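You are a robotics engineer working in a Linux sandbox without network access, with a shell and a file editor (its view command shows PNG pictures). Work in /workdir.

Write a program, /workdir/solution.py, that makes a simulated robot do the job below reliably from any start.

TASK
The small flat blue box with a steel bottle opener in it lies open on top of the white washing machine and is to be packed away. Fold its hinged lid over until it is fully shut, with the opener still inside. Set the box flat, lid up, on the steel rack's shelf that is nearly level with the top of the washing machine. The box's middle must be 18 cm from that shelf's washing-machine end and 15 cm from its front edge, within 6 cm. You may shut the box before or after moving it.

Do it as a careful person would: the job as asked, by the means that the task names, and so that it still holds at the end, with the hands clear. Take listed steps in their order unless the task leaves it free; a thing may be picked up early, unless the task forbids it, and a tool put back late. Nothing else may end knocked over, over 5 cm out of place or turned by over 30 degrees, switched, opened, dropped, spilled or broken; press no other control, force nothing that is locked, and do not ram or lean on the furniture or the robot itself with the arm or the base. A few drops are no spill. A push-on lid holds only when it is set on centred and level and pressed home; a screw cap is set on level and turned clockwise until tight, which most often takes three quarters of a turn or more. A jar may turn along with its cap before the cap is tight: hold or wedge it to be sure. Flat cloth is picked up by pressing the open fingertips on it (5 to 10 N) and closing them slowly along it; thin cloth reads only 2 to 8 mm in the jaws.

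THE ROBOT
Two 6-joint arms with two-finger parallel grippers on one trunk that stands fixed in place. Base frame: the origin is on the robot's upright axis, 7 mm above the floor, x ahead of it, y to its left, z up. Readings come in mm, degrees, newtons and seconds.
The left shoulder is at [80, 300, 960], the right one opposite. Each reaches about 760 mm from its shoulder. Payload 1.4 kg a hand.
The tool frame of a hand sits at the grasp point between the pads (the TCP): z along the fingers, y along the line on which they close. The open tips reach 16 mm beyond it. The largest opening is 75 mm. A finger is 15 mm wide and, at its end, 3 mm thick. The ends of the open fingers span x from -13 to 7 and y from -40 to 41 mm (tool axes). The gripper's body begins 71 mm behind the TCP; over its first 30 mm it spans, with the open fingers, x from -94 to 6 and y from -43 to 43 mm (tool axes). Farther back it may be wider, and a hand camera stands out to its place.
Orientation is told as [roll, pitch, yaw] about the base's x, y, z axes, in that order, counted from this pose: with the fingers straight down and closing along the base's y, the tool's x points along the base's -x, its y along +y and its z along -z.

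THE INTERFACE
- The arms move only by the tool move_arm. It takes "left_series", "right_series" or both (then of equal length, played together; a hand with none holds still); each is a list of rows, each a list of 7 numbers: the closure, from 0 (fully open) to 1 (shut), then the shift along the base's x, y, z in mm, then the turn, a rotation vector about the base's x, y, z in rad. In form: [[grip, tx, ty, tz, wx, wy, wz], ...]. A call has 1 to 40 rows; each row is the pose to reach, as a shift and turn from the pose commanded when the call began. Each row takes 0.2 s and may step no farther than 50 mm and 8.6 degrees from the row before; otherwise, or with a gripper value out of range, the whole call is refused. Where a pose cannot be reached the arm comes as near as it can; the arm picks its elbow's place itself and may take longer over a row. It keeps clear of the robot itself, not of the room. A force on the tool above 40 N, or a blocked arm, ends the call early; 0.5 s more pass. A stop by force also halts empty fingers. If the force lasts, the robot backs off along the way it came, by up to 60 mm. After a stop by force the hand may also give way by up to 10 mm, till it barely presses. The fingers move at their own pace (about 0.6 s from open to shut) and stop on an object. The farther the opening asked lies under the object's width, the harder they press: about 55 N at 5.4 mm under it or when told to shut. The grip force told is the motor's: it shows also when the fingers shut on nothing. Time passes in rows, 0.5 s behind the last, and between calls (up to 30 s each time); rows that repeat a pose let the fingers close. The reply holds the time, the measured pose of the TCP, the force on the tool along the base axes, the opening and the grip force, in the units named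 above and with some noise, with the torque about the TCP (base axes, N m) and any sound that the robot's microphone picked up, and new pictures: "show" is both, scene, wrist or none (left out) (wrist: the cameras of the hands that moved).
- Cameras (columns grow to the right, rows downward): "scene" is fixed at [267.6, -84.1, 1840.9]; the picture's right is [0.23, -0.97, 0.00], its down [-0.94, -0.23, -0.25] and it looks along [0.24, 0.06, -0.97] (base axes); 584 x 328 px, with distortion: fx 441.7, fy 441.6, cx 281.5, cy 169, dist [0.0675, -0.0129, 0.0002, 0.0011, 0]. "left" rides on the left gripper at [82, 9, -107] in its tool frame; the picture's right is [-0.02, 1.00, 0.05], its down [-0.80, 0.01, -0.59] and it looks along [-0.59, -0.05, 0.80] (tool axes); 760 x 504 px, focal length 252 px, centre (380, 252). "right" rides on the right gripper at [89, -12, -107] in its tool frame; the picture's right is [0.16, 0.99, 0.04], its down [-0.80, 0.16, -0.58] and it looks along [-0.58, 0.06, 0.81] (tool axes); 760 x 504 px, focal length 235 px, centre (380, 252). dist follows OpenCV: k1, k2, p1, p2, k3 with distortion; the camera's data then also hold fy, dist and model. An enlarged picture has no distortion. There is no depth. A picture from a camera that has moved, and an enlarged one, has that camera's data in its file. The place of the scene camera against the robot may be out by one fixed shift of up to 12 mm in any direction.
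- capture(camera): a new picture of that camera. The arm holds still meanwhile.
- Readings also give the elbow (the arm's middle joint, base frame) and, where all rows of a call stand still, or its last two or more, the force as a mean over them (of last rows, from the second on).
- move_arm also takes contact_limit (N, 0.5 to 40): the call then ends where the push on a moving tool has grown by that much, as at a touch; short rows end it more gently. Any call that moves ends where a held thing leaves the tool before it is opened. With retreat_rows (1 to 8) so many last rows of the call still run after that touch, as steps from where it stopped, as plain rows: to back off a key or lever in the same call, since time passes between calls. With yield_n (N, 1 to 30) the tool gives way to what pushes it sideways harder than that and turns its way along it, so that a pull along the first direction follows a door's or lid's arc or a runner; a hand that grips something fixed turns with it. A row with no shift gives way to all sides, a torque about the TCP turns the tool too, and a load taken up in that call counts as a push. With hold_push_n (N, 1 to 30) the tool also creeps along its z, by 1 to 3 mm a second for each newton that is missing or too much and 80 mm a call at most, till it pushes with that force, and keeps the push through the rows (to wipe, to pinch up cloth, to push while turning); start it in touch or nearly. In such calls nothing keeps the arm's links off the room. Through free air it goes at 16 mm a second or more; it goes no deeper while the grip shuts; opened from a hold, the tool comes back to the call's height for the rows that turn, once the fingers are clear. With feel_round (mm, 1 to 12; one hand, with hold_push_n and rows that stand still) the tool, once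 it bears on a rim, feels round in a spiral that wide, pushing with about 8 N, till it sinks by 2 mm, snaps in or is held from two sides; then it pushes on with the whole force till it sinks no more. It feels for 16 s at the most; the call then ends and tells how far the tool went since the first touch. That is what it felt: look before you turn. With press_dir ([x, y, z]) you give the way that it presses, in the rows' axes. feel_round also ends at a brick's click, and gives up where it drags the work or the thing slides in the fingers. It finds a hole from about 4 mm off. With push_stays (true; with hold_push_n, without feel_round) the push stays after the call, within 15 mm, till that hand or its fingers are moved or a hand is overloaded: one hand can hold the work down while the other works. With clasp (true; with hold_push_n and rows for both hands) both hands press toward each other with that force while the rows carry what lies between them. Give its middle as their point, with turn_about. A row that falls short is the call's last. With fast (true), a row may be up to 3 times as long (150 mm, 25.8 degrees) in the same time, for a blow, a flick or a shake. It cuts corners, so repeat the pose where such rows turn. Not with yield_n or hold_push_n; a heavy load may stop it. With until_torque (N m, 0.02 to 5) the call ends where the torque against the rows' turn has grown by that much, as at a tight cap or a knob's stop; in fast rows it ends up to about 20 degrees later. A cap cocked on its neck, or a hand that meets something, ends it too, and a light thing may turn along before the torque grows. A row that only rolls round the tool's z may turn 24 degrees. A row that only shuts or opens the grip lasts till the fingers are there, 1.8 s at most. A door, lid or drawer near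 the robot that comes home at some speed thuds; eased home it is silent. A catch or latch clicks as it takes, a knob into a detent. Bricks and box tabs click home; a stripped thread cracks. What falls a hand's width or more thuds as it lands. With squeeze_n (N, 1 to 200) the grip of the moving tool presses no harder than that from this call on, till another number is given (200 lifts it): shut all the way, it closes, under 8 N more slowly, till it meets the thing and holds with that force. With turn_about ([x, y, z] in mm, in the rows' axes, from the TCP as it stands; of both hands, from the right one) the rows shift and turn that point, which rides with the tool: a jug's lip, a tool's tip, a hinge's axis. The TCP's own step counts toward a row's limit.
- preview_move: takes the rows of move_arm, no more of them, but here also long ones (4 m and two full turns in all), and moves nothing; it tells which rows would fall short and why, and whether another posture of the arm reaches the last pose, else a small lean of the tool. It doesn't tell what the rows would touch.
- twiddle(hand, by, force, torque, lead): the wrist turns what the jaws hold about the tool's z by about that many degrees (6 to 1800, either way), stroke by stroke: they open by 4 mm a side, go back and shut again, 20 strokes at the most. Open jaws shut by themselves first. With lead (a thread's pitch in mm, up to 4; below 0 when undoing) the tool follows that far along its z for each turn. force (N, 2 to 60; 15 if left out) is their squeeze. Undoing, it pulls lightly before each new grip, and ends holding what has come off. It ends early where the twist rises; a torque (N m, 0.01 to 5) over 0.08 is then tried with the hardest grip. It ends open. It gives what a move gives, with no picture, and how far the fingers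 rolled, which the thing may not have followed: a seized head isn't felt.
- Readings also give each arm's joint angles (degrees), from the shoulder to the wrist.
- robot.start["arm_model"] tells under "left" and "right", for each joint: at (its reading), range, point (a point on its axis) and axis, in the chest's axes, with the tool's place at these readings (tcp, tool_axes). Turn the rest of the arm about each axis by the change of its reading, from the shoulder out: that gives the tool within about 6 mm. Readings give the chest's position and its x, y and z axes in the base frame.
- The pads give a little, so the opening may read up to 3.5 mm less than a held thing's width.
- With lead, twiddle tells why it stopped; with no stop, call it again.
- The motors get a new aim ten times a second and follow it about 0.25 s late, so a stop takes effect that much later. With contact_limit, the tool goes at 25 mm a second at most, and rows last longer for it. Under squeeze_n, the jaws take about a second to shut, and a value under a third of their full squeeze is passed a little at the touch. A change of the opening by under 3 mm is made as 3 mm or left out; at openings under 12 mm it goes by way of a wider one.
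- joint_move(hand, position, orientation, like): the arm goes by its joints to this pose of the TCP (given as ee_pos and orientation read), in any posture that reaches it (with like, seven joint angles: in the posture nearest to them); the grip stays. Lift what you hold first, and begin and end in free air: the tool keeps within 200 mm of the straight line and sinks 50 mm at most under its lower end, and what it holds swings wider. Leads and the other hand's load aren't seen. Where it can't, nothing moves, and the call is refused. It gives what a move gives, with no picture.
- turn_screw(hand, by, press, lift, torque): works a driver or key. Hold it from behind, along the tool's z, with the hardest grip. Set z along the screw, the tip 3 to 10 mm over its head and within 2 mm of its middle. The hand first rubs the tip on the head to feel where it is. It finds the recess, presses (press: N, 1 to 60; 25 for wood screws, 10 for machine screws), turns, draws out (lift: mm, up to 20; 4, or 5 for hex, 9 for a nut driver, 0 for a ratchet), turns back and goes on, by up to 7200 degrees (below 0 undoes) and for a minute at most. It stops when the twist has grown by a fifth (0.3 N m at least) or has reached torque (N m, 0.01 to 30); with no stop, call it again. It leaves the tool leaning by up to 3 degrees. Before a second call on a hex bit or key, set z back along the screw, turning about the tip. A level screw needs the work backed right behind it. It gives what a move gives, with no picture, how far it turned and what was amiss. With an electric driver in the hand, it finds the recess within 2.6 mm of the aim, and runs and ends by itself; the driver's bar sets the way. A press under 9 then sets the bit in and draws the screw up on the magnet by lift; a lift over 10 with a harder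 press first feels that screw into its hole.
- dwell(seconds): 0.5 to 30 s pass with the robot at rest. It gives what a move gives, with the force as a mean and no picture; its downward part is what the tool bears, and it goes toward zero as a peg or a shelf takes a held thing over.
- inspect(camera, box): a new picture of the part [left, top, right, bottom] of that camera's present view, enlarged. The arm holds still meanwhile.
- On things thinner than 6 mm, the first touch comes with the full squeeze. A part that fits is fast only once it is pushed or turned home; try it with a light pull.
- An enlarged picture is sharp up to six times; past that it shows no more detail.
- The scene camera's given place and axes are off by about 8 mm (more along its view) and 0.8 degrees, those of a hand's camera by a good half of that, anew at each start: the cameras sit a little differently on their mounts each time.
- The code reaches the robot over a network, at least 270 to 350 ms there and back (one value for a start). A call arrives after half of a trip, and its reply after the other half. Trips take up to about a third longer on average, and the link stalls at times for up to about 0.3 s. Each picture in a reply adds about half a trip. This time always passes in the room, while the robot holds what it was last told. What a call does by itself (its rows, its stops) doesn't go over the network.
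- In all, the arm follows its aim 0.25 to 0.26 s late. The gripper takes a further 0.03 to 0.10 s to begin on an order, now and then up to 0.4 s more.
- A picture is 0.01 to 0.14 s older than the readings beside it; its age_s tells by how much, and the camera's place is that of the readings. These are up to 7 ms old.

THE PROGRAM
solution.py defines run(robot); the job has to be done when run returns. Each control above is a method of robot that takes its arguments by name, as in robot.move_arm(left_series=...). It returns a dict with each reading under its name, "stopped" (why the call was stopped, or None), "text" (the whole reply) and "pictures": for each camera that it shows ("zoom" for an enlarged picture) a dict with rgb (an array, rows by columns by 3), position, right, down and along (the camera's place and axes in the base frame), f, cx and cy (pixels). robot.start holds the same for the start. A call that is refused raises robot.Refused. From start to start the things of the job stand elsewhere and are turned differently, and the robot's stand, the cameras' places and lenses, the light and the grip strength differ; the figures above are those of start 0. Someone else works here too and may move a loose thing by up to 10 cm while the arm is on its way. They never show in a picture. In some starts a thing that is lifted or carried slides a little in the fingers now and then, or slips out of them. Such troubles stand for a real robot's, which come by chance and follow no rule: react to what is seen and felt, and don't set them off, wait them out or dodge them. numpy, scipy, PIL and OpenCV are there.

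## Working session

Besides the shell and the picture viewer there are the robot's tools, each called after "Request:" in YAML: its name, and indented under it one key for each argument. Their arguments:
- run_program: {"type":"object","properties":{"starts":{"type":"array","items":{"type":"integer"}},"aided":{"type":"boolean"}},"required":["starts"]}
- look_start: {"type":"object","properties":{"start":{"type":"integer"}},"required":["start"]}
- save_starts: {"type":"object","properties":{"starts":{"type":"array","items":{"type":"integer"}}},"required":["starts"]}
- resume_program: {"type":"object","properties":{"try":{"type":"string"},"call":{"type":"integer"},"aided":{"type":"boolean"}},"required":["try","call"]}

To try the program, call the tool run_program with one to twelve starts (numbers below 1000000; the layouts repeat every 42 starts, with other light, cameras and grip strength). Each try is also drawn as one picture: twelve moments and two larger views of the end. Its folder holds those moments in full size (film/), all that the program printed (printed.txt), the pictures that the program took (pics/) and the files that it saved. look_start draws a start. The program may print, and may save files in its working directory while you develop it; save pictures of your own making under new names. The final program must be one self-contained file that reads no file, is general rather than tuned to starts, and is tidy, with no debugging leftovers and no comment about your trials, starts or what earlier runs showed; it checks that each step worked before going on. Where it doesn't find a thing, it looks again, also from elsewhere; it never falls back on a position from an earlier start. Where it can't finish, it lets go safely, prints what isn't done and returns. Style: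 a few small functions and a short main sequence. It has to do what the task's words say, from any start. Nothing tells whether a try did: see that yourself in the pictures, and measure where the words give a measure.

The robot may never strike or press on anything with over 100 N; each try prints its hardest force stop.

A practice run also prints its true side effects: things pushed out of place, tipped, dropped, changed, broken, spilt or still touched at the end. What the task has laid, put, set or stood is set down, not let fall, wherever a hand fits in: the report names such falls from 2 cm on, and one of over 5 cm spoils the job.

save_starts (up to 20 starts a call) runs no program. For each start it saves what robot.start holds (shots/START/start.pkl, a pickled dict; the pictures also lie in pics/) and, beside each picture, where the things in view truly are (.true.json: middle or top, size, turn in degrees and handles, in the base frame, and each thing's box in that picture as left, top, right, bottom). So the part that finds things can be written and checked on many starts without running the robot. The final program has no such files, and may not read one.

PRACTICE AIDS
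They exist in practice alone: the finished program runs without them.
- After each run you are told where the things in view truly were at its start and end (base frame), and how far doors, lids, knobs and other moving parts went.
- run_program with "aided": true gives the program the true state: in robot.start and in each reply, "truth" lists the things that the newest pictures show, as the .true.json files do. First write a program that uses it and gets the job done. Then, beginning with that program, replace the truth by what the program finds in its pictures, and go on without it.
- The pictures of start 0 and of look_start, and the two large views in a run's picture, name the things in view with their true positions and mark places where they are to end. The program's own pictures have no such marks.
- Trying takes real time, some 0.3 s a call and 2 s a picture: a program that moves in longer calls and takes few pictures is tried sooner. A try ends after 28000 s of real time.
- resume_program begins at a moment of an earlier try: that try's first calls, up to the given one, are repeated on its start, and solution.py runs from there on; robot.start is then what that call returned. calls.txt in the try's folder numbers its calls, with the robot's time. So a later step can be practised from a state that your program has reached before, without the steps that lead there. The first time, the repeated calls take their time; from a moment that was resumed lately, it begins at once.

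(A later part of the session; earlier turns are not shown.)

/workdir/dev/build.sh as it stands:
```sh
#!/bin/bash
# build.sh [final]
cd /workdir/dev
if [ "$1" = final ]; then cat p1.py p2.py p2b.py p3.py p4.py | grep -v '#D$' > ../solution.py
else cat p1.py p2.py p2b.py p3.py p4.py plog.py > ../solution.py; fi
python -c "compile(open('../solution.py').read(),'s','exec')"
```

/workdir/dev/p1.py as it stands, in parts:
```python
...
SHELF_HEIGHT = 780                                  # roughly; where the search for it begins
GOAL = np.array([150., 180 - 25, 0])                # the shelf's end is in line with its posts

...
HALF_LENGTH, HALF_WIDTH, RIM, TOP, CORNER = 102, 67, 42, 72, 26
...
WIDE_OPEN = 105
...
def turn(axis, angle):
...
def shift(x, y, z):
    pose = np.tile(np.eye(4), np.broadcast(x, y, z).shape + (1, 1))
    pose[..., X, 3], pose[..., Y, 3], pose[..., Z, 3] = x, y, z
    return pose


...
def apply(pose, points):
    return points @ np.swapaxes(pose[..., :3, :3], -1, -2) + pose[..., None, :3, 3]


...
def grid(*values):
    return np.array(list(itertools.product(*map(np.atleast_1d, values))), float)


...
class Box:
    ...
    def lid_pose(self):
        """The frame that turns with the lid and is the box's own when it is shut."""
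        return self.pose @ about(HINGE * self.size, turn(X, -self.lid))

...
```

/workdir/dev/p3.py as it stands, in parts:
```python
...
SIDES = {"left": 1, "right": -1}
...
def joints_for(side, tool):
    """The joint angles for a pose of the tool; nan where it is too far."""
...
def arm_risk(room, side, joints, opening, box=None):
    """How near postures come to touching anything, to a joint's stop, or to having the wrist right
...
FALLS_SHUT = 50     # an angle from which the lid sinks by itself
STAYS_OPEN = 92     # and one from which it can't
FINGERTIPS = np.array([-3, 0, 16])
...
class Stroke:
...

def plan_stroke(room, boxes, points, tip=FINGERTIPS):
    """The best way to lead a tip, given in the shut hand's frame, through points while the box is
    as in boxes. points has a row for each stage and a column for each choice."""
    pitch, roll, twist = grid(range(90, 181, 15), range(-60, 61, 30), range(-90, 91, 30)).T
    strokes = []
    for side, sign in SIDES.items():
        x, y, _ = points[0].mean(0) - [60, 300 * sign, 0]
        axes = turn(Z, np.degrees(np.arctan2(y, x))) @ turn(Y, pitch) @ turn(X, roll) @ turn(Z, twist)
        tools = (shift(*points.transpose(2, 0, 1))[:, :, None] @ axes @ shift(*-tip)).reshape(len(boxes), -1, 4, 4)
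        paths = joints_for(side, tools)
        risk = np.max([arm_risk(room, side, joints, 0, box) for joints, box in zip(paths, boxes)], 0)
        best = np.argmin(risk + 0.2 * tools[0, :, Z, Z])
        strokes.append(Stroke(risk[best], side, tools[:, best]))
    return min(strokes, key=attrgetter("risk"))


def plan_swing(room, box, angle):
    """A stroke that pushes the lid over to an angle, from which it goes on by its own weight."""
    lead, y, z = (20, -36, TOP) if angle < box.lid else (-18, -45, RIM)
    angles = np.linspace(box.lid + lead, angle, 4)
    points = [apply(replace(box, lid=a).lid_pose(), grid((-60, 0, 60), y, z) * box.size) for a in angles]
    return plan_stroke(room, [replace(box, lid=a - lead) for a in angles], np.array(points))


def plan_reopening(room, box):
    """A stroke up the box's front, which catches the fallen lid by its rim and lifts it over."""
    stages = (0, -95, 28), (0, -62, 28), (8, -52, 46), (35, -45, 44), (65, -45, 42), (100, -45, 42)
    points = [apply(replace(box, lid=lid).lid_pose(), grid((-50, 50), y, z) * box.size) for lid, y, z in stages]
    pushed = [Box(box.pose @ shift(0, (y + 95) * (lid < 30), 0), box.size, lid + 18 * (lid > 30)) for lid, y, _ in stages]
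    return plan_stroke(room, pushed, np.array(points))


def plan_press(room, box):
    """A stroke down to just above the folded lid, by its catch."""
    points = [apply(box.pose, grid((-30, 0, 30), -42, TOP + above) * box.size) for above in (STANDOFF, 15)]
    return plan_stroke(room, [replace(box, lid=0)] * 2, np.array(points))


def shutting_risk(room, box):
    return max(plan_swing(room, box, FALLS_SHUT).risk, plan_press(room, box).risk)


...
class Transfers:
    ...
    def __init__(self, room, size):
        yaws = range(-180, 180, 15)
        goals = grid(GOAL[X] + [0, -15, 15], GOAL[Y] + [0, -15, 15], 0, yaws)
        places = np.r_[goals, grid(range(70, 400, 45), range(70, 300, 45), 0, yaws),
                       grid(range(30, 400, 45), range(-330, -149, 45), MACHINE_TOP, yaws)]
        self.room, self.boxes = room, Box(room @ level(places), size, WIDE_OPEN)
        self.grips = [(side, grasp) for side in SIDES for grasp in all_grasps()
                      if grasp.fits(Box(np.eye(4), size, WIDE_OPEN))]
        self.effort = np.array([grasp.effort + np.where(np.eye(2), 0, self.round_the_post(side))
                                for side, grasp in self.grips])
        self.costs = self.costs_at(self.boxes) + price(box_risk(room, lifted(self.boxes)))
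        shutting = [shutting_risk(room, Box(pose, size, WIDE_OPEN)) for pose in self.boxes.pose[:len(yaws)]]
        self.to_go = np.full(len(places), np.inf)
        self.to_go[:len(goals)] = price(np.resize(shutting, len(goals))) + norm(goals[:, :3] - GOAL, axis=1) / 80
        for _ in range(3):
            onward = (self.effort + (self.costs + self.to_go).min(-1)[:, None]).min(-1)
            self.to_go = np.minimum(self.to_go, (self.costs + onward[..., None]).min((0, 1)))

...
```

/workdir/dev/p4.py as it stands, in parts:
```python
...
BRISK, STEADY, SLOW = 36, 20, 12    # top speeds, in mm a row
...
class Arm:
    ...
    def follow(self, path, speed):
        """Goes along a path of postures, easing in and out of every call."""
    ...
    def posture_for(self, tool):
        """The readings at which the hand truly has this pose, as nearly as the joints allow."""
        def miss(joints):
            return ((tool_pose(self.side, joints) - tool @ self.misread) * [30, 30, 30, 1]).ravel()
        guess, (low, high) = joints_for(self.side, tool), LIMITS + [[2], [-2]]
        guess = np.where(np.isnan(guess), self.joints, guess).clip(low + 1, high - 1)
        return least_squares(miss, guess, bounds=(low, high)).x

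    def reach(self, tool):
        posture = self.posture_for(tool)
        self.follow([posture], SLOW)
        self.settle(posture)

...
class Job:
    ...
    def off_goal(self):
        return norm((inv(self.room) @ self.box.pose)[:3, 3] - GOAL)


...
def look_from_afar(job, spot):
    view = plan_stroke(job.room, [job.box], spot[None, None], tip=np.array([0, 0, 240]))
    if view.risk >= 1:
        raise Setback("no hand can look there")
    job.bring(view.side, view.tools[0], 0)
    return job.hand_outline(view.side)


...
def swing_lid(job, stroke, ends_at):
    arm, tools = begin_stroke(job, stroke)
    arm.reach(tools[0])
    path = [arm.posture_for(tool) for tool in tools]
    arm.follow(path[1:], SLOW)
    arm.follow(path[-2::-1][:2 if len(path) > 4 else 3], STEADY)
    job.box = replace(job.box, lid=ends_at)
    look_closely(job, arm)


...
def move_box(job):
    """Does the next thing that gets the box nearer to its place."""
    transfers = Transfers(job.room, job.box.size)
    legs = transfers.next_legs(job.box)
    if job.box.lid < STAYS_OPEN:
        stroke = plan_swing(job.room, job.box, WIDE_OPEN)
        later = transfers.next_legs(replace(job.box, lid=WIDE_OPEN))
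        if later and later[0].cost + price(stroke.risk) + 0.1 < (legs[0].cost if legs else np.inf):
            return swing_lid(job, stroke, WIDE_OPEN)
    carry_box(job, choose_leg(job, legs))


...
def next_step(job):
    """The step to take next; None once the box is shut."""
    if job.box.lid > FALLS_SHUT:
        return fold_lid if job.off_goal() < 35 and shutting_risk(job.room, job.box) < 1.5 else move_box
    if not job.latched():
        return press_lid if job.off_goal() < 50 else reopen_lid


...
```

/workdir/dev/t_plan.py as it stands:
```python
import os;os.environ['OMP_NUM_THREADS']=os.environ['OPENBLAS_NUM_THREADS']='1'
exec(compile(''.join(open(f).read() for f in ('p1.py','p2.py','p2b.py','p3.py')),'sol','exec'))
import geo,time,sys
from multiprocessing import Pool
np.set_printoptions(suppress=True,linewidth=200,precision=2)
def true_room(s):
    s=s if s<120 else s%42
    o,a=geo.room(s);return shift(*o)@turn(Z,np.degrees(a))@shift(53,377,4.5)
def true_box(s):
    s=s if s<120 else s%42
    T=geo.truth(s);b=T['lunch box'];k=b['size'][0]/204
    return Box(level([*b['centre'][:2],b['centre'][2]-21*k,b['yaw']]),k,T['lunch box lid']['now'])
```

Request:
run_program:
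  starts: [149,150,151,152,153,154,155,156,157,158]
  aided: true

```text
start 149: the program ran to its end; ended at 234 s after 60 calls; force stops 0; side effects: none; picture: runs/022_start149/film.png
truly, at the start (base frame, mm): lunch box middle [595.0, -195.0, 868.0], turned 87.0 degrees; lunch box lid middle [520.0, -192.0, 969.0], turned to 75.0 degrees (shut 0.0, open 105.0); washing machine program dial middle [451.0, -306.0, 773.0], turned to 0.0 degrees (shut 0.0, open 315.0); washing machine soap drawer middle [522.0, -117.0, 766.0], slid to 0.0 (shut 0.0, open 200.0); bottle opener middle [625.0, -196.0, 852.0], turned 87.0 degrees; washing machine start button middle [487.0, -564.0, 757.0], slid to -0.0 (shut 0.0, open 2.0); blue hot box upper catch middle [342.0, 212.0, 511.0], turned to -0.0 degrees (shut 0.0, open 90.0)
truly, at the end (base frame, mm): lunch box middle [612.0, 230.0, 798.0], turned 60.0 degrees; lunch box lid middle [615.0, 229.0, 844.0], turned to -0.0 degrees (shut 0.0, open 105.0)
truly, parts that move: lunch box lid turns from 0 (shut) to 105 (open) degrees: 75 at the start, -0 to 105 on the way, -0 at the end; washing machine program dial turns from 0 (shut) to 315 (open) degrees: 0 at the start, 0 to 0 on the way, 0 at the end; washing machine soap drawer slides from 0 (shut) to 200 (open) mm: 0 at the start, 0 to 0 on the way, 0 at the end; washing machine start button slides from 0 (shut) to 2 (open) mm: -0 at the start, -0 to -0 on the way, -0 at the end; blue hot box upper catch turns from 0 (shut) to 90 (open) degrees: -0 at the start, -0 to -0 on the way, -0 at the end; washing machine power button slides from 0 (shut) to 2 (open) mm: -0 at the start, -0 to -0 on the way, -0 at the end
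Done

start 150: the program ran to its end; ended at 202 s after 49 calls; force stops 0; side effects: none; picture: runs/022_start150/film.png
truly, at the start (base frame, mm): lunch box middle [497.0, -284.0, 878.0], turned 9.0 degrees; hire rack lower shelf top [778.0, 849.0, 785.0], turned -95.0 degrees; lunch box lid middle [478.0, -166.0, 972.0], turned to 105.0 degrees (shut 0.0, open 105.0); washing machine program dial middle [355.0, -435.0, 781.0], turned to 0.0 degrees (shut 0.0, open 315.0); bottle opener middle [502.0, -313.0, 861.0], turned 9.0 degrees; washing machine soap drawer middle [461.0, -263.0, 774.0], slid to 0.0 (shut 0.0, open 200.0); washing machine power button middle [350.0, -590.0, 765.0], slid to -0.0 (shut 0.0, open 2.0); blue hot box upper catch middle [346.0, 94.0, 520.0], turned to -0.0 degrees (shut 0.0, open 90.0)
truly, at the end (base frame, mm): lunch box middle [608.0, 67.0, 808.0], turned 40.0 degrees; lunch box lid middle [609.0, 64.0, 856.0], turned to -0.0 degrees (shut 0.0, open 105.0); washing machine program dial middle [355.0, -435.0, 781.0], turned to 0.0 degrees (shut 0.0, open 315.0); washing machine power button middle [350.0, -590.0, 765.0], slid to -0.0 (shut 0.0, open 2.0); washing machine start button middle [342.0, -695.0, 765.0], slid to -0.0 (shut 0.0, open 2.0)
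truly, parts that move: lunch box lid turns from 0 (shut) to 105 (open) degrees: 105 at the start, -0 to 105 on the way, -0 at the end; washing machine program dial turns from 0 (shut) to 315 (open) degrees: 0 at the start, 0 to 0 on the way, 0 at the end; washing machine soap drawer slides from 0 (shut) to 200 (open) mm: 0 at the start, 0 to 0 on the way, 0 at the end; washing machine power button slides from 0 (shut) to 2 (open) mm: -0 at the start, -0 to -0 on the way, -0 at the end; blue hot box upper catch turns from 0 (shut) to 90 (open) degrees: -0 at the start, -0 to -0 on the way, -0 at the end; washing cupboard door turns from 0 (shut) to 88 (open) degrees: 0 at the start, 0 to 0 on the way, 0 at the end; washing machine start button slides from 0 (shut) to 2 (open) mm: -0 at the start, -0 to -0 on the way, -0 at the end
Done

start 151: the program ran to its end; ended at 241 s after 56 calls; force stops 0; side effects: none; picture: runs/022_start151/film.png
truly, at the start (base frame, mm): lunch box middle [499.0, -181.0, 871.0], turned 144.0 degrees; lunch box lid middle [456.0, -240.0, 970.0], turned to 75.0 degrees (shut 0.0, open 105.0); washing machine program dial middle [399.0, -333.0, 776.0], turned to 0.0 degrees (shut 0.0, open 315.0); washing machine power button middle [421.0, -487.0, 760.0], slid to -0.0 (shut 0.0, open 2.0); washing machine soap drawer middle [475.0, -145.0, 769.0], slid to 0.0 (shut 0.0, open 200.0); bottle opener middle [517.0, -156.0, 855.0], turned 144.0 degrees; washing machine start button middle [430.0, -591.0, 760.0], slid to -0.0 (shut 0.0, open 2.0); blue hot box upper catch middle [301.0, 188.0, 514.0], turned to -0.0 degrees (shut 0.0, open 90.0); glasses case middle [731.0, -444.0, 870.0], turned -52.0 degrees
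truly, at the end (base frame, mm): lunch box middle [550.0, 223.0, 801.0], turned 158.0 degrees; lunch box lid middle [551.0, 225.0, 846.0], turned to -0.0 degrees (shut 0.0, open 105.0)
truly, parts that move: lunch box lid turns from 0 (shut) to 105 (open) degrees: 75 at the start, -0 to 105 on the way, -0 at the end; washing machine program dial turns from 0 (shut) to 315 (open) degrees: 0 at the start, 0 to 0 on the way, 0 at the end; washing machine power button slides from 0 (shut) to 2 (open) mm: -0 at the start, -0 to -0 on the way, -0 at the end; washing machine soap drawer slides from 0 (shut) to 200 (open) mm: 0 at the start, 0 to 0 on the way, 0 at the end; washing machine start button slides from 0 (shut) to 2 (open) mm: -0 at the start, -0 to -0 on the way, -0 at the end; blue hot box upper catch turns from 0 (shut) to 90 (open) degrees: -0 at the start, -0 to -0 on the way, -0 at the end; tumble dryer water tank slides from 0 (shut) to 200 (open) mm: 0 at the start, 0 to 0 on the way, 0 at the end
Done

start 152: the program ran to its end; ended at 200 s after 50 calls; force stops 0; side effects: none; picture: runs/022_start152/film.png
truly, at the start (base frame, mm): lunch box middle [606.0, -106.0, 878.0], turned 126.0 degrees; hire rack lower shelf top [855.0, 1019.0, 787.0], turned -93.0 degrees; lunch box lid middle [546.0, -149.0, 979.0], turned to 75.0 degrees (shut 0.0, open 105.0); washing machine program dial middle [464.0, -276.0, 783.0], turned to 0.0 degrees (shut 0.0, open 315.0); washing machine power button middle [463.0, -431.0, 767.0], slid to -0.0 (shut 0.0, open 2.0); washing machine start button middle [456.0, -536.0, 767.0], slid to -0.0 (shut 0.0, open 2.0); washing machine soap drawer middle [566.0, -101.0, 776.0], slid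 to 0.0 (shut 0.0, open 200.0); bottle opener middle [630.0, -88.0, 863.0], turned 126.0 degrees; blue hot box upper catch middle [442.0, 254.0, 522.0], turned to -0.0 degrees (shut 0.0, open 90.0); washing machine door middle [471.0, -283.0, 449.0], turned to 0.0 degrees (shut 0.0, open 130.0)
truly, at the end (base frame, mm): lunch box middle [688.0, 265.0, 808.0], turned 136.0 degrees; lunch box lid middle [689.0, 267.0, 854.0], turned to -0.0 degrees (shut 0.0, open 105.0)
truly, parts that move: lunch box lid turns from 0 (shut) to 105 (open) degrees: 75 at the start, -0 to 105 on the way, -0 at the end; washing machine program dial turns from 0 (shut) to 315 (open) degrees: 0 at the start, 0 to 0 on the way, 0 at the end; washing machine power button slides from 0 (shut) to 2 (open) mm: -0 at the start, -0 to -0 on the way, -0 at the end; washing machine start button slides from 0 (shut) to 2 (open) mm: -0 at the start, -0 to -0 on the way, -0 at the end; washing machine soap drawer slides from 0 (shut) to 200 (open) mm: 0 at the start, 0 to 0 on the way, 0 at the end; blue hot box upper catch turns from 0 (shut) to 90 (open) degrees: -0 at the start, -0 to -0 on the way, -0 at the end; washing machine door turns from 0 (shut) to 130 (open) degrees: 0 at the start, 0 to 0 on the way, 0 at the end; tumble dryer water tank slides from 0 (shut) to 200 (open) mm: 0 at the start, 0 to 0 on the way, 0 at the end
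Done

start 153: the program ran to its end; ended at 232 s after 61 calls; force stops 0; side effects: none; picture: runs/022_start153/film.png
truly, at the start (base frame, mm): lunch box middle [581.0, -119.0, 865.0], turned 116.0 degrees; lunch box lid middle [510.0, -152.0, 970.0], turned to 75.1 degrees (shut 0.0, open 105.0); washing machine program dial middle [452.0, -303.0, 768.0], turned to 0.0 degrees (shut 0.0, open 315.0); washing machine power button middle [478.0, -456.0, 752.0], slid to -0.0 (shut 0.0, open 2.0); washing machine soap drawer middle [523.0, -114.0, 761.0], slid to 0.0 (shut 0.0, open 200.0); bottle opener middle [607.0, -105.0, 848.0], turned 116.0 degrees; washing machine start button middle [489.0, -561.0, 752.0], slid to -0.0 (shut 0.0, open 2.0); blue hot box upper catch middle [341.0, 215.0, 507.0], turned to -0.0 degrees (shut 0.0, open 90.0)
truly, at the end (base frame, mm): lunch box middle [585.0, 276.0, 795.0], turned 143.0 degrees; lunch box lid middle [587.0, 278.0, 843.0], turned to -0.0 degrees (shut 0.0, open 105.0)
truly, parts that move: lunch box lid turns from 0 (shut) to 105 (open) degrees: 75.1 at the start, -0 to 105 on the way, -0 at the end; washing machine program dial turns from 0 (shut) to 315 (open) degrees: 0 at the start, 0 to 0 on the way, 0 at the end; washing machine power button slides from 0 (shut) to 2 (open) mm: -0 at the start, -0 to -0 on the way, -0 at the end; washing machine soap drawer slides from 0 (shut) to 200 (open) mm: 0 at the start, 0 to 0 on the way, 0 at the end; washing machine start button slides from 0 (shut) to 2 (open) mm: -0 at the start, -0 to -0 on the way, -0 at the end; blue hot box upper catch turns from 0 (shut) to 90 (open) degrees: -0 at the start, -0 to -0 on the way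, -0 at the end; tumble dryer water tank slides from 0 (shut) to 200 (open) mm: 0 at the start, 0 to 0 on the way, 0 at the end
Looking again: the box doesn't look as it should.
Done

start 154: the program ran to its end; ended at 180 s after 46 calls; force stops 0; side effects: none; picture: runs/022_start154/film.png
truly, at the start (base frame, mm): lunch box middle [566.0, -128.0, 875.0], turned 20.0 degrees; lunch box lid middle [540.0, -60.0, 974.0], turned to 75.0 degrees (shut 0.0, open 105.0); washing machine program dial middle [458.0, -295.0, 780.0], turned to 0.0 degrees (shut 0.0, open 315.0); washing machine power button middle [484.0, -448.0, 764.0], slid to -0.0 (shut 0.0, open 2.0); bottle opener middle [577.0, -156.0, 859.0], turned 20.0 degrees; washing machine soap drawer middle [528.0, -105.0, 773.0], slid to 0.0 (shut 0.0, open 200.0); washing machine start button middle [496.0, -552.0, 764.0], slid to -0.0 (shut 0.0, open 2.0); glasses case middle [752.0, -406.0, 874.0], turned -104.0 degrees; blue hot box upper catch middle [344.0, 223.0, 518.0], turned to -0.0 degrees (shut 0.0, open 90.0); washing machine door middle [466.0, -301.0, 445.0], turned to 0.0 degrees (shut 0.0, open 130.0)
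truly, at the end (base frame, mm): lunch box middle [611.0, 241.0, 805.0], turned 48.0 degrees; lunch box lid middle [613.0, 239.0, 850.0], turned to -0.0 degrees (shut 0.0, open 105.0)
truly, parts that move: lunch box lid turns from 0 (shut) to 105 (open) degrees: 75 at the start, -0 to 105 on the way, -0 at the end; washing machine program dial turns from 0 (shut) to 315 (open) degrees: 0 at the start, 0 to 0 on the way, 0 at the end; washing machine power button slides from 0 (shut) to 2 (open) mm: -0 at the start, -0 to -0 on the way, -0 at the end; washing machine soap drawer slides from 0 (shut) to 200 (open) mm: 0 at the start, 0 to 0 on the way, 0 at the end; washing machine start button slides from 0 (shut) to 2 (open) mm: -0 at the start, -0 to -0 on the way, -0 at the end; blue hot box upper catch turns from 0 (shut) to 90 (open) degrees: -0 at the start, -0 to -0 on the way, -0 at the end; washing machine door turns from 0 (shut) to 130 (open) degrees: 0 at the start, 0 to 0 on the way, 0 at the end; tumble dryer water tank slides from 0 (shut) to 200 (open) mm: 0 at the start, 0 to 0 on the way, 0 at the end
Done

start 155: the program ran to its end; ended at 242 s after 60 calls; force stops 0; side effects: none; picture: runs/022_start155/film.png
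truly, at the start (base frame, mm): lunch box middle [498.0, -166.0, 864.0], turned -68.0 degrees; lunch box lid middle [567.0, -138.0, 965.0], turned to 75.0 degrees (shut 0.0, open 105.0); washing machine program dial middle [424.0, -315.0, 769.0], turned to 0.0 degrees (shut 0.0, open 315.0); bottle opener middle [470.0, -178.0, 848.0], turned -68.0 degrees; washing machine power button middle [449.0, -468.0, 753.0], slid to -0.0 (shut 0.0, open 2.0); washing machine soap drawer middle [495.0, -125.0, 762.0], slid to 0.0 (shut 0.0, open 200.0); washing machine start button middle [460.0, -573.0, 753.0], slid to -0.0 (shut 0.0, open 2.0); glasses case middle [722.0, -502.0, 861.0], turned -128.0 degrees; blue hot box upper catch middle [313.0, 203.0, 507.0], turned to -0.0 degrees (shut 0.0, open 90.0)
truly, at the end (base frame, mm): lunch box middle [587.0, 240.0, 794.0], turned -8.0 degrees; lunch box lid middle [586.0, 238.0, 840.0], turned to -0.0 degrees (shut 0.0, open 105.0)
truly, parts that move: lunch box lid turns from 0 (shut) to 105 (open) degrees: 75 at the start, -0 to 105 on the way, -0 at the end; washing machine program dial turns from 0 (shut) to 315 (open) degrees: 0 at the start, 0 to 0 on the way, 0 at the end; washing machine power button slides from 0 (shut) to 2 (open) mm: -0 at the start, -0 to -0 on the way, -0 at the end; washing machine soap drawer slides from 0 (shut) to 200 (open) mm: 0 at the start, 0 to 0 on the way, 0 at the end; washing machine start button slides from 0 (shut) to 2 (open) mm: -0 at the start, -0 to -0 on the way, -0 at the end; blue hot box upper catch turns from 0 (shut) to 90 (open) degrees: -0 at the start, -0 to -0 on the way, -0 at the end; tumble dryer water tank slides from 0 (shut) to 200 (open) mm: 0 at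 the start, 0 to 0 on the way, 0 at the end
Done

start 156: the program ran to its end; ended at 202 s after 51 calls; force stops 0; side effects: none; picture: runs/022_start156/film.png
truly, at the start (base frame, mm): lunch box middle [476.0, -265.0, 870.0], turned 60.0 degrees; lunch box lid middle [415.0, -229.0, 966.0], turned to 75.0 degrees (shut 0.0, open 105.0); washing machine program dial middle [357.0, -390.0, 776.0], turned to 0.0 degrees (shut 0.0, open 315.0); bottle opener middle [502.0, -279.0, 855.0], turned 60.0 degrees; washing machine power button middle [365.0, -545.0, 760.0], slid to -0.0 (shut 0.0, open 2.0); washing machine soap drawer middle [448.0, -210.0, 769.0], slid to 0.0 (shut 0.0, open 200.0); washing machine start button middle [365.0, -650.0, 760.0], slid to -0.0 (shut 0.0, open 2.0); glasses case middle [732.0, -575.0, 868.0], turned -121.0 degrees; blue hot box upper catch middle [303.0, 137.0, 514.0], turned to -0.0 degrees (shut 0.0, open 90.0); washing machine door middle [365.0, -397.0, 441.0], turned to 0.0 degrees (shut 0.0, open 130.0)
truly, at the end (base frame, mm): lunch box middle [563.0, 141.0, 800.0], turned 57.0 degrees; lunch box lid middle [565.0, 139.0, 844.0], turned to -0.0 degrees (shut 0.0, open 105.0); washing machine power button middle [365.0, -545.0, 760.0], slid to -0.0 (shut 0.0, open 2.0); washing machine program dial middle [357.0, -390.0, 776.0], turned to 0.0 degrees (shut 0.0, open 315.0); washing machine start button middle [365.0, -650.0, 760.0], slid to -0.0 (shut 0.0, open 2.0)
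truly, parts that move: lunch box lid turns from 0 (shut) to 105 (open) degrees: 75 at the start, -0 to 105 on the way, -0 at the end; washing machine program dial turns from 0 (shut) to 315 (open) degrees: 0 at the start, 0 to 0 on the way, 0 at the end; washing machine power button slides from 0 (shut) to 2 (open) mm: -0 at the start, -0 to -0 on the way, -0 at the end; washing machine soap drawer slides from 0 (shut) to 200 (open) mm: 0 at the start, 0 to 0 on the way, 0 at the end; washing machine start button slides from 0 (shut) to 2 (open) mm: -0 at the start, -0 to -0 on the way, -0 at the end; blue hot box upper catch turns from 0 (shut) to 90 (open) degrees: -0 at the start, -0 to -0 on the way, -0 at the end; washing machine door turns from 0 (shut) to 130 (open) degrees: 0 at the start, 0 to 0 on the way, 0 at the end
Done

start 157: the program ran to its end; ended at 243 s after 74 calls; force stops 0; side effects: none; picture: runs/022_start157/film.png
truly, at the start (base frame, mm): lunch box middle [602.0, -127.0, 868.0], turned 7.0 degrees; lunch box lid middle [593.0, -57.0, 963.0], turned to 75.0 degrees (shut 0.0, open 105.0); washing machine program dial middle [418.0, -332.0, 774.0], turned to 0.0 degrees (shut 0.0, open 315.0); washing machine soap drawer middle [491.0, -143.0, 767.0], slid to 0.0 (shut 0.0, open 200.0); washing machine power button middle [441.0, -485.0, 758.0], slid to -0.0 (shut 0.0, open 2.0); bottle opener middle [607.0, -156.0, 853.0], turned 7.0 degrees; washing machine start button middle [451.0, -590.0, 758.0], slid to -0.0 (shut 0.0, open 2.0); glasses case middle [690.0, -478.0, 866.0], turned -141.0 degrees; blue hot box upper catch middle [313.0, 188.0, 512.0], turned to -0.0 degrees (shut 0.0, open 90.0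); washing machine door middle [426.0, -338.0, 439.0], turned to 0.0 degrees (shut 0.0, open 130.0)
truly, at the end (base frame, mm): lunch box middle [565.0, 224.0, 798.0], turned -27.0 degrees; lunch box lid middle [564.0, 222.0, 841.0], turned to -0.0 degrees (shut 0.0, open 105.0)
truly, parts that move: lunch box lid turns from 0 (shut) to 105 (open) degrees: 75 at the start, -0 to 105 on the way, -0 at the end; washing machine program dial turns from 0 (shut) to 315 (open) degrees: 0 at the start, 0 to 0 on the way, 0 at the end; washing machine soap drawer slides from 0 (shut) to 200 (open) mm: 0 at the start, 0 to 0 on the way, 0 at the end; washing machine power button slides from 0 (shut) to 2 (open) mm: -0 at the start, -0 to -0 on the way, -0 at the end; washing machine start button slides from 0 (shut) to 2 (open) mm: -0 at the start, -0 to -0 on the way, -0 at the end; blue hot box upper catch turns from 0 (shut) to 90 (open) degrees: -0 at the start, -0 to -0 on the way, -0 at the end; washing machine door turns from 0 (shut) to 130 (open) degrees: 0 at the start, 0 to 0 on the way, 0 at the end; tumble dryer water tank slides from 0 (shut) to 200 (open) mm: 0 at the start, 0 to 0 on the way, 0 at the end
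Done

start 158: the program ran to its end; ended at 269 s after 71 calls; force stops 0; side effects: none; picture: runs/022_start158/film.png
truly, at the start (base frame, mm): lunch box middle [478.0, -117.0, 864.0], turned 179.0 degrees; lunch box lid middle [476.0, -189.0, 963.0], turned to 75.0 degrees (shut 0.0, open 105.0); washing machine program dial middle [282.0, -265.0, 770.0], turned to 0.0 degrees (shut 0.0, open 315.0); bottle opener middle [478.0, -87.0, 849.0], turned 179.0 degrees; washing machine soap drawer middle [363.0, -79.0, 763.0], slid to 0.0 (shut 0.0, open 200.0); glasses case middle [732.0, -439.0, 863.0], turned -85.0 degrees; blue hot box upper catch middle [199.0, 258.0, 508.0], turned to -0.0 degrees (shut 0.0, open 90.0)
truly, at the end (base frame, mm): lunch box middle [464.0, 288.0, 794.0], turned 151.0 degrees; lunch box lid middle [466.0, 290.0, 839.0], turned to -0.0 degrees (shut 0.0, open 105.0); washing machine start button middle [305.0, -524.0, 754.0], slid to -0.0 (shut 0.0, open 2.0); washing machine power button middle [299.0, -419.0, 754.0], slid to -0.0 (shut 0.0, open 2.0); washing machine program dial middle [282.0, -265.0, 770.0], turned to 0.0 degrees (shut 0.0, open 315.0); tumble dryer water tank middle [371.0, -737.0, 761.0], slid to 0.0 (shut 0.0, open 200.0)
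truly, parts that move: lunch box lid turns from 0 (shut) to 105 (open) degrees: 75 at the start, -0 to 105 on the way, -0 at the end; washing machine program dial turns from 0 (shut) to 315 (open) degrees: 0 at the start, 0 to 0 on the way, 0 at the end; washing machine soap drawer slides from 0 (shut) to 200 (open) mm: 0 at the start, 0 to 0 on the way, 0 at the end; blue hot box upper catch turns from 0 (shut) to 90 (open) degrees: -0 at the start, -0 to -0 on the way, -0 at the end; washing cupboard door turns from 0 (shut) to 88 (open) degrees: 0 at the start, 0 to 0 on the way, 0 at the end; washing machine start button slides from 0 (shut) to 2 (open) mm: -0 at the start, -0 to -0 on the way, -0 at the end; washing machine power button slides from 0 (shut) to 2 (open) mm: -0 at the start, -0 to -0 on the way, -0 at the end; tumble dryer water tank slides from 0 (shut) to 200 (open) mm: 0 at the start, 0 to 0 on the way, 0 at the end
Done
```

```bash
cd /workdir/dev; python rep.py 022 | grep -v '^   tilt'; grep -l leant ../runs/02[12]*/log.txt; grep -v '^  ' ../runs/022_start153/log.txt | head -14 | ./lg; grep -h "STEP fold" -B1 ../runs/022*/log.txt | grep close | ./lg
```

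```text
149 roomerr [ 1.9  8.3 -1.5  0.4] end [155. 139.  -1.  54.] -0.0 legs ['rlid'] min match 0.69
   moved free at call 15 [-7. 11.  0. -7.] lid 30
150 roomerr [-2.  -5.6 -2.5 -0.3] end [148. 144.  -1.  45.] -0.0 legs ['rlid'] min match 0.68
151 roomerr [ 0.5 -2.9  0.2 -0.2] end [135. 164.  -1. 153.] -0.0 legs ['llid'] min match 0.64
152 roomerr [-0.9  2.   0.3  0.3] end [129. 176.  -1. 139.] -0.0 legs ['llid'] min match 0.66
153 roomerr [-4.  -0.3  1.   0.4] end [133. 184.  -0. 137.] -0.0 legs ['llid'] min match 0.29
154 roomerr [ 6.1 -6.4 -6.9 -0.2] end [151. 137.  -1.  41.] -0.0 legs ['rlid'] min match 0.73
155 roomerr [ 7.6  2.6 -6.1 -0.2] end [160. 157.  -1. -14.] -0.0 legs ['lwall'] min match 0.45
   at release 38 [  3.   1. -12.  -2.] tilt 7
156 roomerr [ 3.7  8.3 -2.5 -0.5] end [143. 154.  -1.  57.] -0.0 legs ['rlid'] min match 0.72
157 roomerr [-1.1 -0.6  4.7 -0.7] end [138. 162.  -1. -33.] -0.0 legs ['rwall', 'llid'] min match 0.52
   moved free at call 56 [-4.  5.  0. -4.] lid 0
158 roomerr [ 0.2  8.4  2.3 -0.2] end [151. 164.  -2. 148.] -0.0 legs ['rlid', 'lwall'] min match 0.5
room [469 78 773 6] box (array([84 , -206 , 70.3, 109]), 'ERR [-4 2 1 0] 0 t 0')
STEP find_box
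4 scene lead 0.58 [82 -206 70 109] size 1.083 lid 76 match 0.93 stray 0.00 ERR [-5 1 1 0] 0 t 0
7 afar lead 0.40 [83 -206 72 109] size 1.082 lid 76 match 0.83 stray 0.00 ERR [-4 2 4 0] 0 t 0
STEP move_box
9 close [11 -240 72 105] size 1.082 lid 76 match 0.29 stray 0.00 ERR [-71 -40 4 -3] -29 t 0
SETBACK the box doesn't look as it should
STEP find_box
13 scene lead 0.37 [82 -206 70 108] size 1.085 lid 105 match 0.92 stray 0.00 ERR [-4 1 1 -0] 0 t 0
16 afar lead 0.34 [82 -206 70 108] size 1.085 lid 105 match 0.82 stray 0.00 ERR [-4 1 2 -0] 0 t 0
STEP move_box
LEG left lid [45 -42 57] 2.65 [150 170 0 135] q [-49 36 61 35 0 21 ]
21 close [86 -209 70 109] size 1.085 lid 105 match 0.68 stray 0.00 ERR [-0 -0 1 0] -0 t 0
26 close [85 -210 70 109] size 1.085 lid 104 match 0.73 stray 0.00 ERR [-1 -1 1 0 ] -0 t 0
36 close [150 142 2 54 ] size 1.046 lid 106 match 0.97 stray 0.00 ERR [-3 11 1 0] 0 t 0
27 close [149 154 0 44] size 1.104 lid 105 match 0.96 stray 0.00 ERR [4 1 -1 0] -0 t 0
31 close [144 160 -0 152] size 1.032 lid 105 match 0.95 stray 0.00 ERR [11 -5 0 -0] 0 t 0
30 close [144 161 -1 138] size 1.037 lid 104 match 0.97 stray 0.00 ERR [15 -12 0 -1] -0 t 0
41 close [137 181 -1 135] size 1.085 lid 104 match 0.73 stray 0.00 ERR [-1 -1 0 -0] -0 t 0
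26 close [144 154 2 42] size 1.017 lid 104 match 0.91 stray 0.00 ERR [-2 9 -3 1] -0 t 0
40 close [157 156 -0 -12] size 1.042 lid 104 match 0.74 stray 0.00 ERR [5 1 -5 1] -1 t 0
31 close [138 152 0 60] size 0.991 lid 104 match 0.81 stray 0.00 ERR [-0 6 -0 2] -0 t 0
55 close [135 157 0 -31] size 0.986 lid 104 match 1.00 stray 0.00 ERR [-3 -0 6 -3] -0 t 0
44 close [152 165 -0 149] size 1.015 lid 105 match 0.74 stray 0.00 ERR [1 9 3 1] -0 t 0
```

```bash
cd /workdir/dev && grep -h "^force" ../runs/0[12]*/log.txt | awk '{print $2}' | sort -n | tr '\n' ' '; python - <<'E'
s=open('p1.py').read()
s=s.replace("180 - 25, 0])","180 - 30, 0])")
open('p1.py','w').write(s)
s=open('p3.py').read()
old=s[s.index("def plan_stroke("):s.index("def plan_press")]
new='''def plan_stroke(room, boxes, points, tip=FINGERTIPS):
    """The best way to lead a tip, given in the shut hand's frame, from a little way back through
    points, while the box is as in boxes. points has a row for each stage, a column for each choice."""
    pitch, roll, twist = grid(range(90, 181, 15), range(-60, 61, 30), range(-90, 91, 30)).T
    strokes = []
    for side, sign in SIDES.items():
        x, y, _ = points[0].mean(0) - [60, 300 * sign, 0]
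        axes = turn(Z, np.degrees(np.arctan2(y, x))) @ turn(Y, pitch) @ turn(X, roll) @ turn(Z, twist)
        tools = [(shift(*stage.T)[:, None] @ axes @ shift(*-tip)).reshape(-1, 4, 4) for stage in points]
        tools = np.array([tools[0] @ shift(0, 0, -50), *tools])
        risk = np.max([arm_risk(room, side, joints, 0, box)
                       for joints, box in zip(joints_for(side, tools), [boxes[0], *boxes])], 0)
        best = np.argmin(risk + 0.2 * tools[0, :, Z, Z])
        strokes.append(Stroke(risk[best], side, tools[:, best]))
    return min(strokes, key=attrgetter("risk"))


def plan_swing(room, box, angle):
    """A stroke that pushes the lid over to an angle, from which it goes on by its own weight."""
    lead, y, z = (20, -36, TOP) if angle < box.lid else (-18, -45, RIM)
    angles = np.linspace(box.lid + lead, angle, 4)
    points = [apply(replace(box, lid=a).lid_pose(), grid((-60, 0, 60), y, z) * box.size) for a in angles]
    return plan_stroke(room, [replace(box, lid=a - lead) for a in angles], points)


def plan_reopening(room, box):
    """A stroke up the box's front, which catches a fallen lid by its rim and lifts it over."""
    stages = [(0, -95, 28), (0, -62, 28), *grid(np.linspace(8, STAYS_OPEN, 5), -45, RIM)]
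    points = [apply(replace(box, lid=a).lid_pose(), grid((-50, 50), y, z) * box.size) for a, y, z in stages]
    ahead = [replace(box, pose=box.pose @ shift(0, y + 95, 0), lid=a) for a, y, _ in stages]
    return plan_stroke(room, ahead, points)


'''
s=s.replace(old,new)
old=s[s.index("    points = [apply(box.pose, grid((-30"):s.index("def shutting_risk")]
new='''    return plan_stroke(room, [replace(box, lid=0)], [apply(box.pose, grid((-30, 0, 30), -42, TOP + 15) * box.size)])


'''
s=s.replace(old,new).replace("STAYS_OPEN = 92 ","STAYS_OPEN = 95 ").replace("[0, -15, 15]","[0, -12, 12]")
open('p3.py','w').write(s)
s=open('p4.py').read()
old=s[s.index("    arm.reach(tools[0])"):s.index("    job.box = replace(job.box, lid=ends_at)")]
new='''    arm.reach(tools[1])
    path = [arm.posture_for(tool) for tool in tools]
    arm.follow(path[2:], SLOW)
    arm.follow(path[-2:-5:-1], STEADY)
'''
s=s.replace(old,new)
s=s.replace("stroke = plan_swing(job.room, job.box, WIDE_OPEN)","stroke = plan_swing(job.room, job.box, STAYS_OPEN)").replace("job.off_goal() < 35","job.off_goal() < 30")
s=s.replace("tip=np.array([0, 0, 240])","tip=np.array([0, 0, 200])")
open('p4.py','w').write(s)
E
SEED=1 python mock.py 33 34 35 36 37 38 39 40 41 0 1 2 3 4 5 6 12 27 18 19
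```

```text
8 8 12 12 12 12 12 16 16 16 16 16 16 16 16 16 20 20 20 20 20 20 20 33 |rlid0 FRONT [150,150,60] sr0.1 sl0.1 Done risk 0.22 137s (11)
34 sr0.1 |llid70 [150,150,-30] sl0.1 sl0.1 Done risk 0.12 132s (15)
35 sl0.5 |llid70 FRONT [150,150,135] sl0.1 sl0.1 Done risk 0.36 156s (12)
36 |rlid0 [120,-150,-150] |lwall99 [150,150,-45] sl0.1 sl0.1 Done risk 0.15 177s (15)
37 sr0.3 |rlid45 FRONT [150,150,60] sl0.1 sl0.1 Done risk 0.11 140s (15)
38 sl0.1 |lwall99 [120,-195,-60] |llid70 [150,150,-15] sl0.1 sl0.1 Done risk 0.20 170s (19)
39 sr0.4 |rlid45 FRONT [150,150,135] sl0.1 sl0.1 Done risk 0.25 147s (39)
40 sr0.5 |rlid0 [210,-150,75] |llid77 [150,150,90] sl0.1 sl0.1 Done risk 0.35 176s (19)
41 sl0.5 |llid0 [30,-330,30] |llid45 [165,-195,60] |llid77 [162,150,105] sl0.2 sl0.1 Done risk 0.43 224s (26)
0 |rlid70 FRONT [150,150,45] sl0.1 sl0.1 Done risk 0.08 145s (9)
1 |lwall55 [120,-195,-60] |llid70 [150,150,-15] sl0.1 sl0.1 Done risk 0.13 154s (14)
2 |rlid70 [115,160,-120] |lwall99 [150,150,-30] sl0.1 sl0.1 Done risk 0.19 166s (18)
3 |rlid70 [30,-195,150] |llid70 FRONT [162,162,135] sl0.1 sl0.1 Done risk 0.08 198s (16)
4 sr0.1 |rwall99 FRONT [70,160,-15] |llid0 [150,150,30] sl0.1 sl0.1 Done risk 0.15 176s (15)
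5 sr0.1 |rwall99 [255,-150,-30] |llid70 [150,150,-15] sl0.1 sl0.1 Done risk 0.13 171s (21)
6 sl0.1 |lwall99 [30,-195,-90] |llid70 [150,150,-15] sl0.1 sl0.1 Done risk 0.18 190s (20)
12 sr0.1 |rwall55 [120,-150,-150] |lwall99 [150,150,-135] sl0.3 sl0.1 Done risk 0.23 181s (19)
27 sr0.7 ! travel [27,44,29,77,4,7] ! reach [27,44,29,77,4,7] |llid45 FRONT [162,162,135] sl0.1 sl0.1 Done risk 0.54 150s (12)
18 sr0.3 |llid0 FRONT [150,150,90] sl0.1 sl0.1 Done risk 0.16 144s (12)
19 sr0.6 |llid70 FRONT [150,150,135] sl0.1 sl0.1 Done risk 0.44 152s (11)
```

```bash
cd /workdir/dev && ./build.sh
```

```text
(no output)
```

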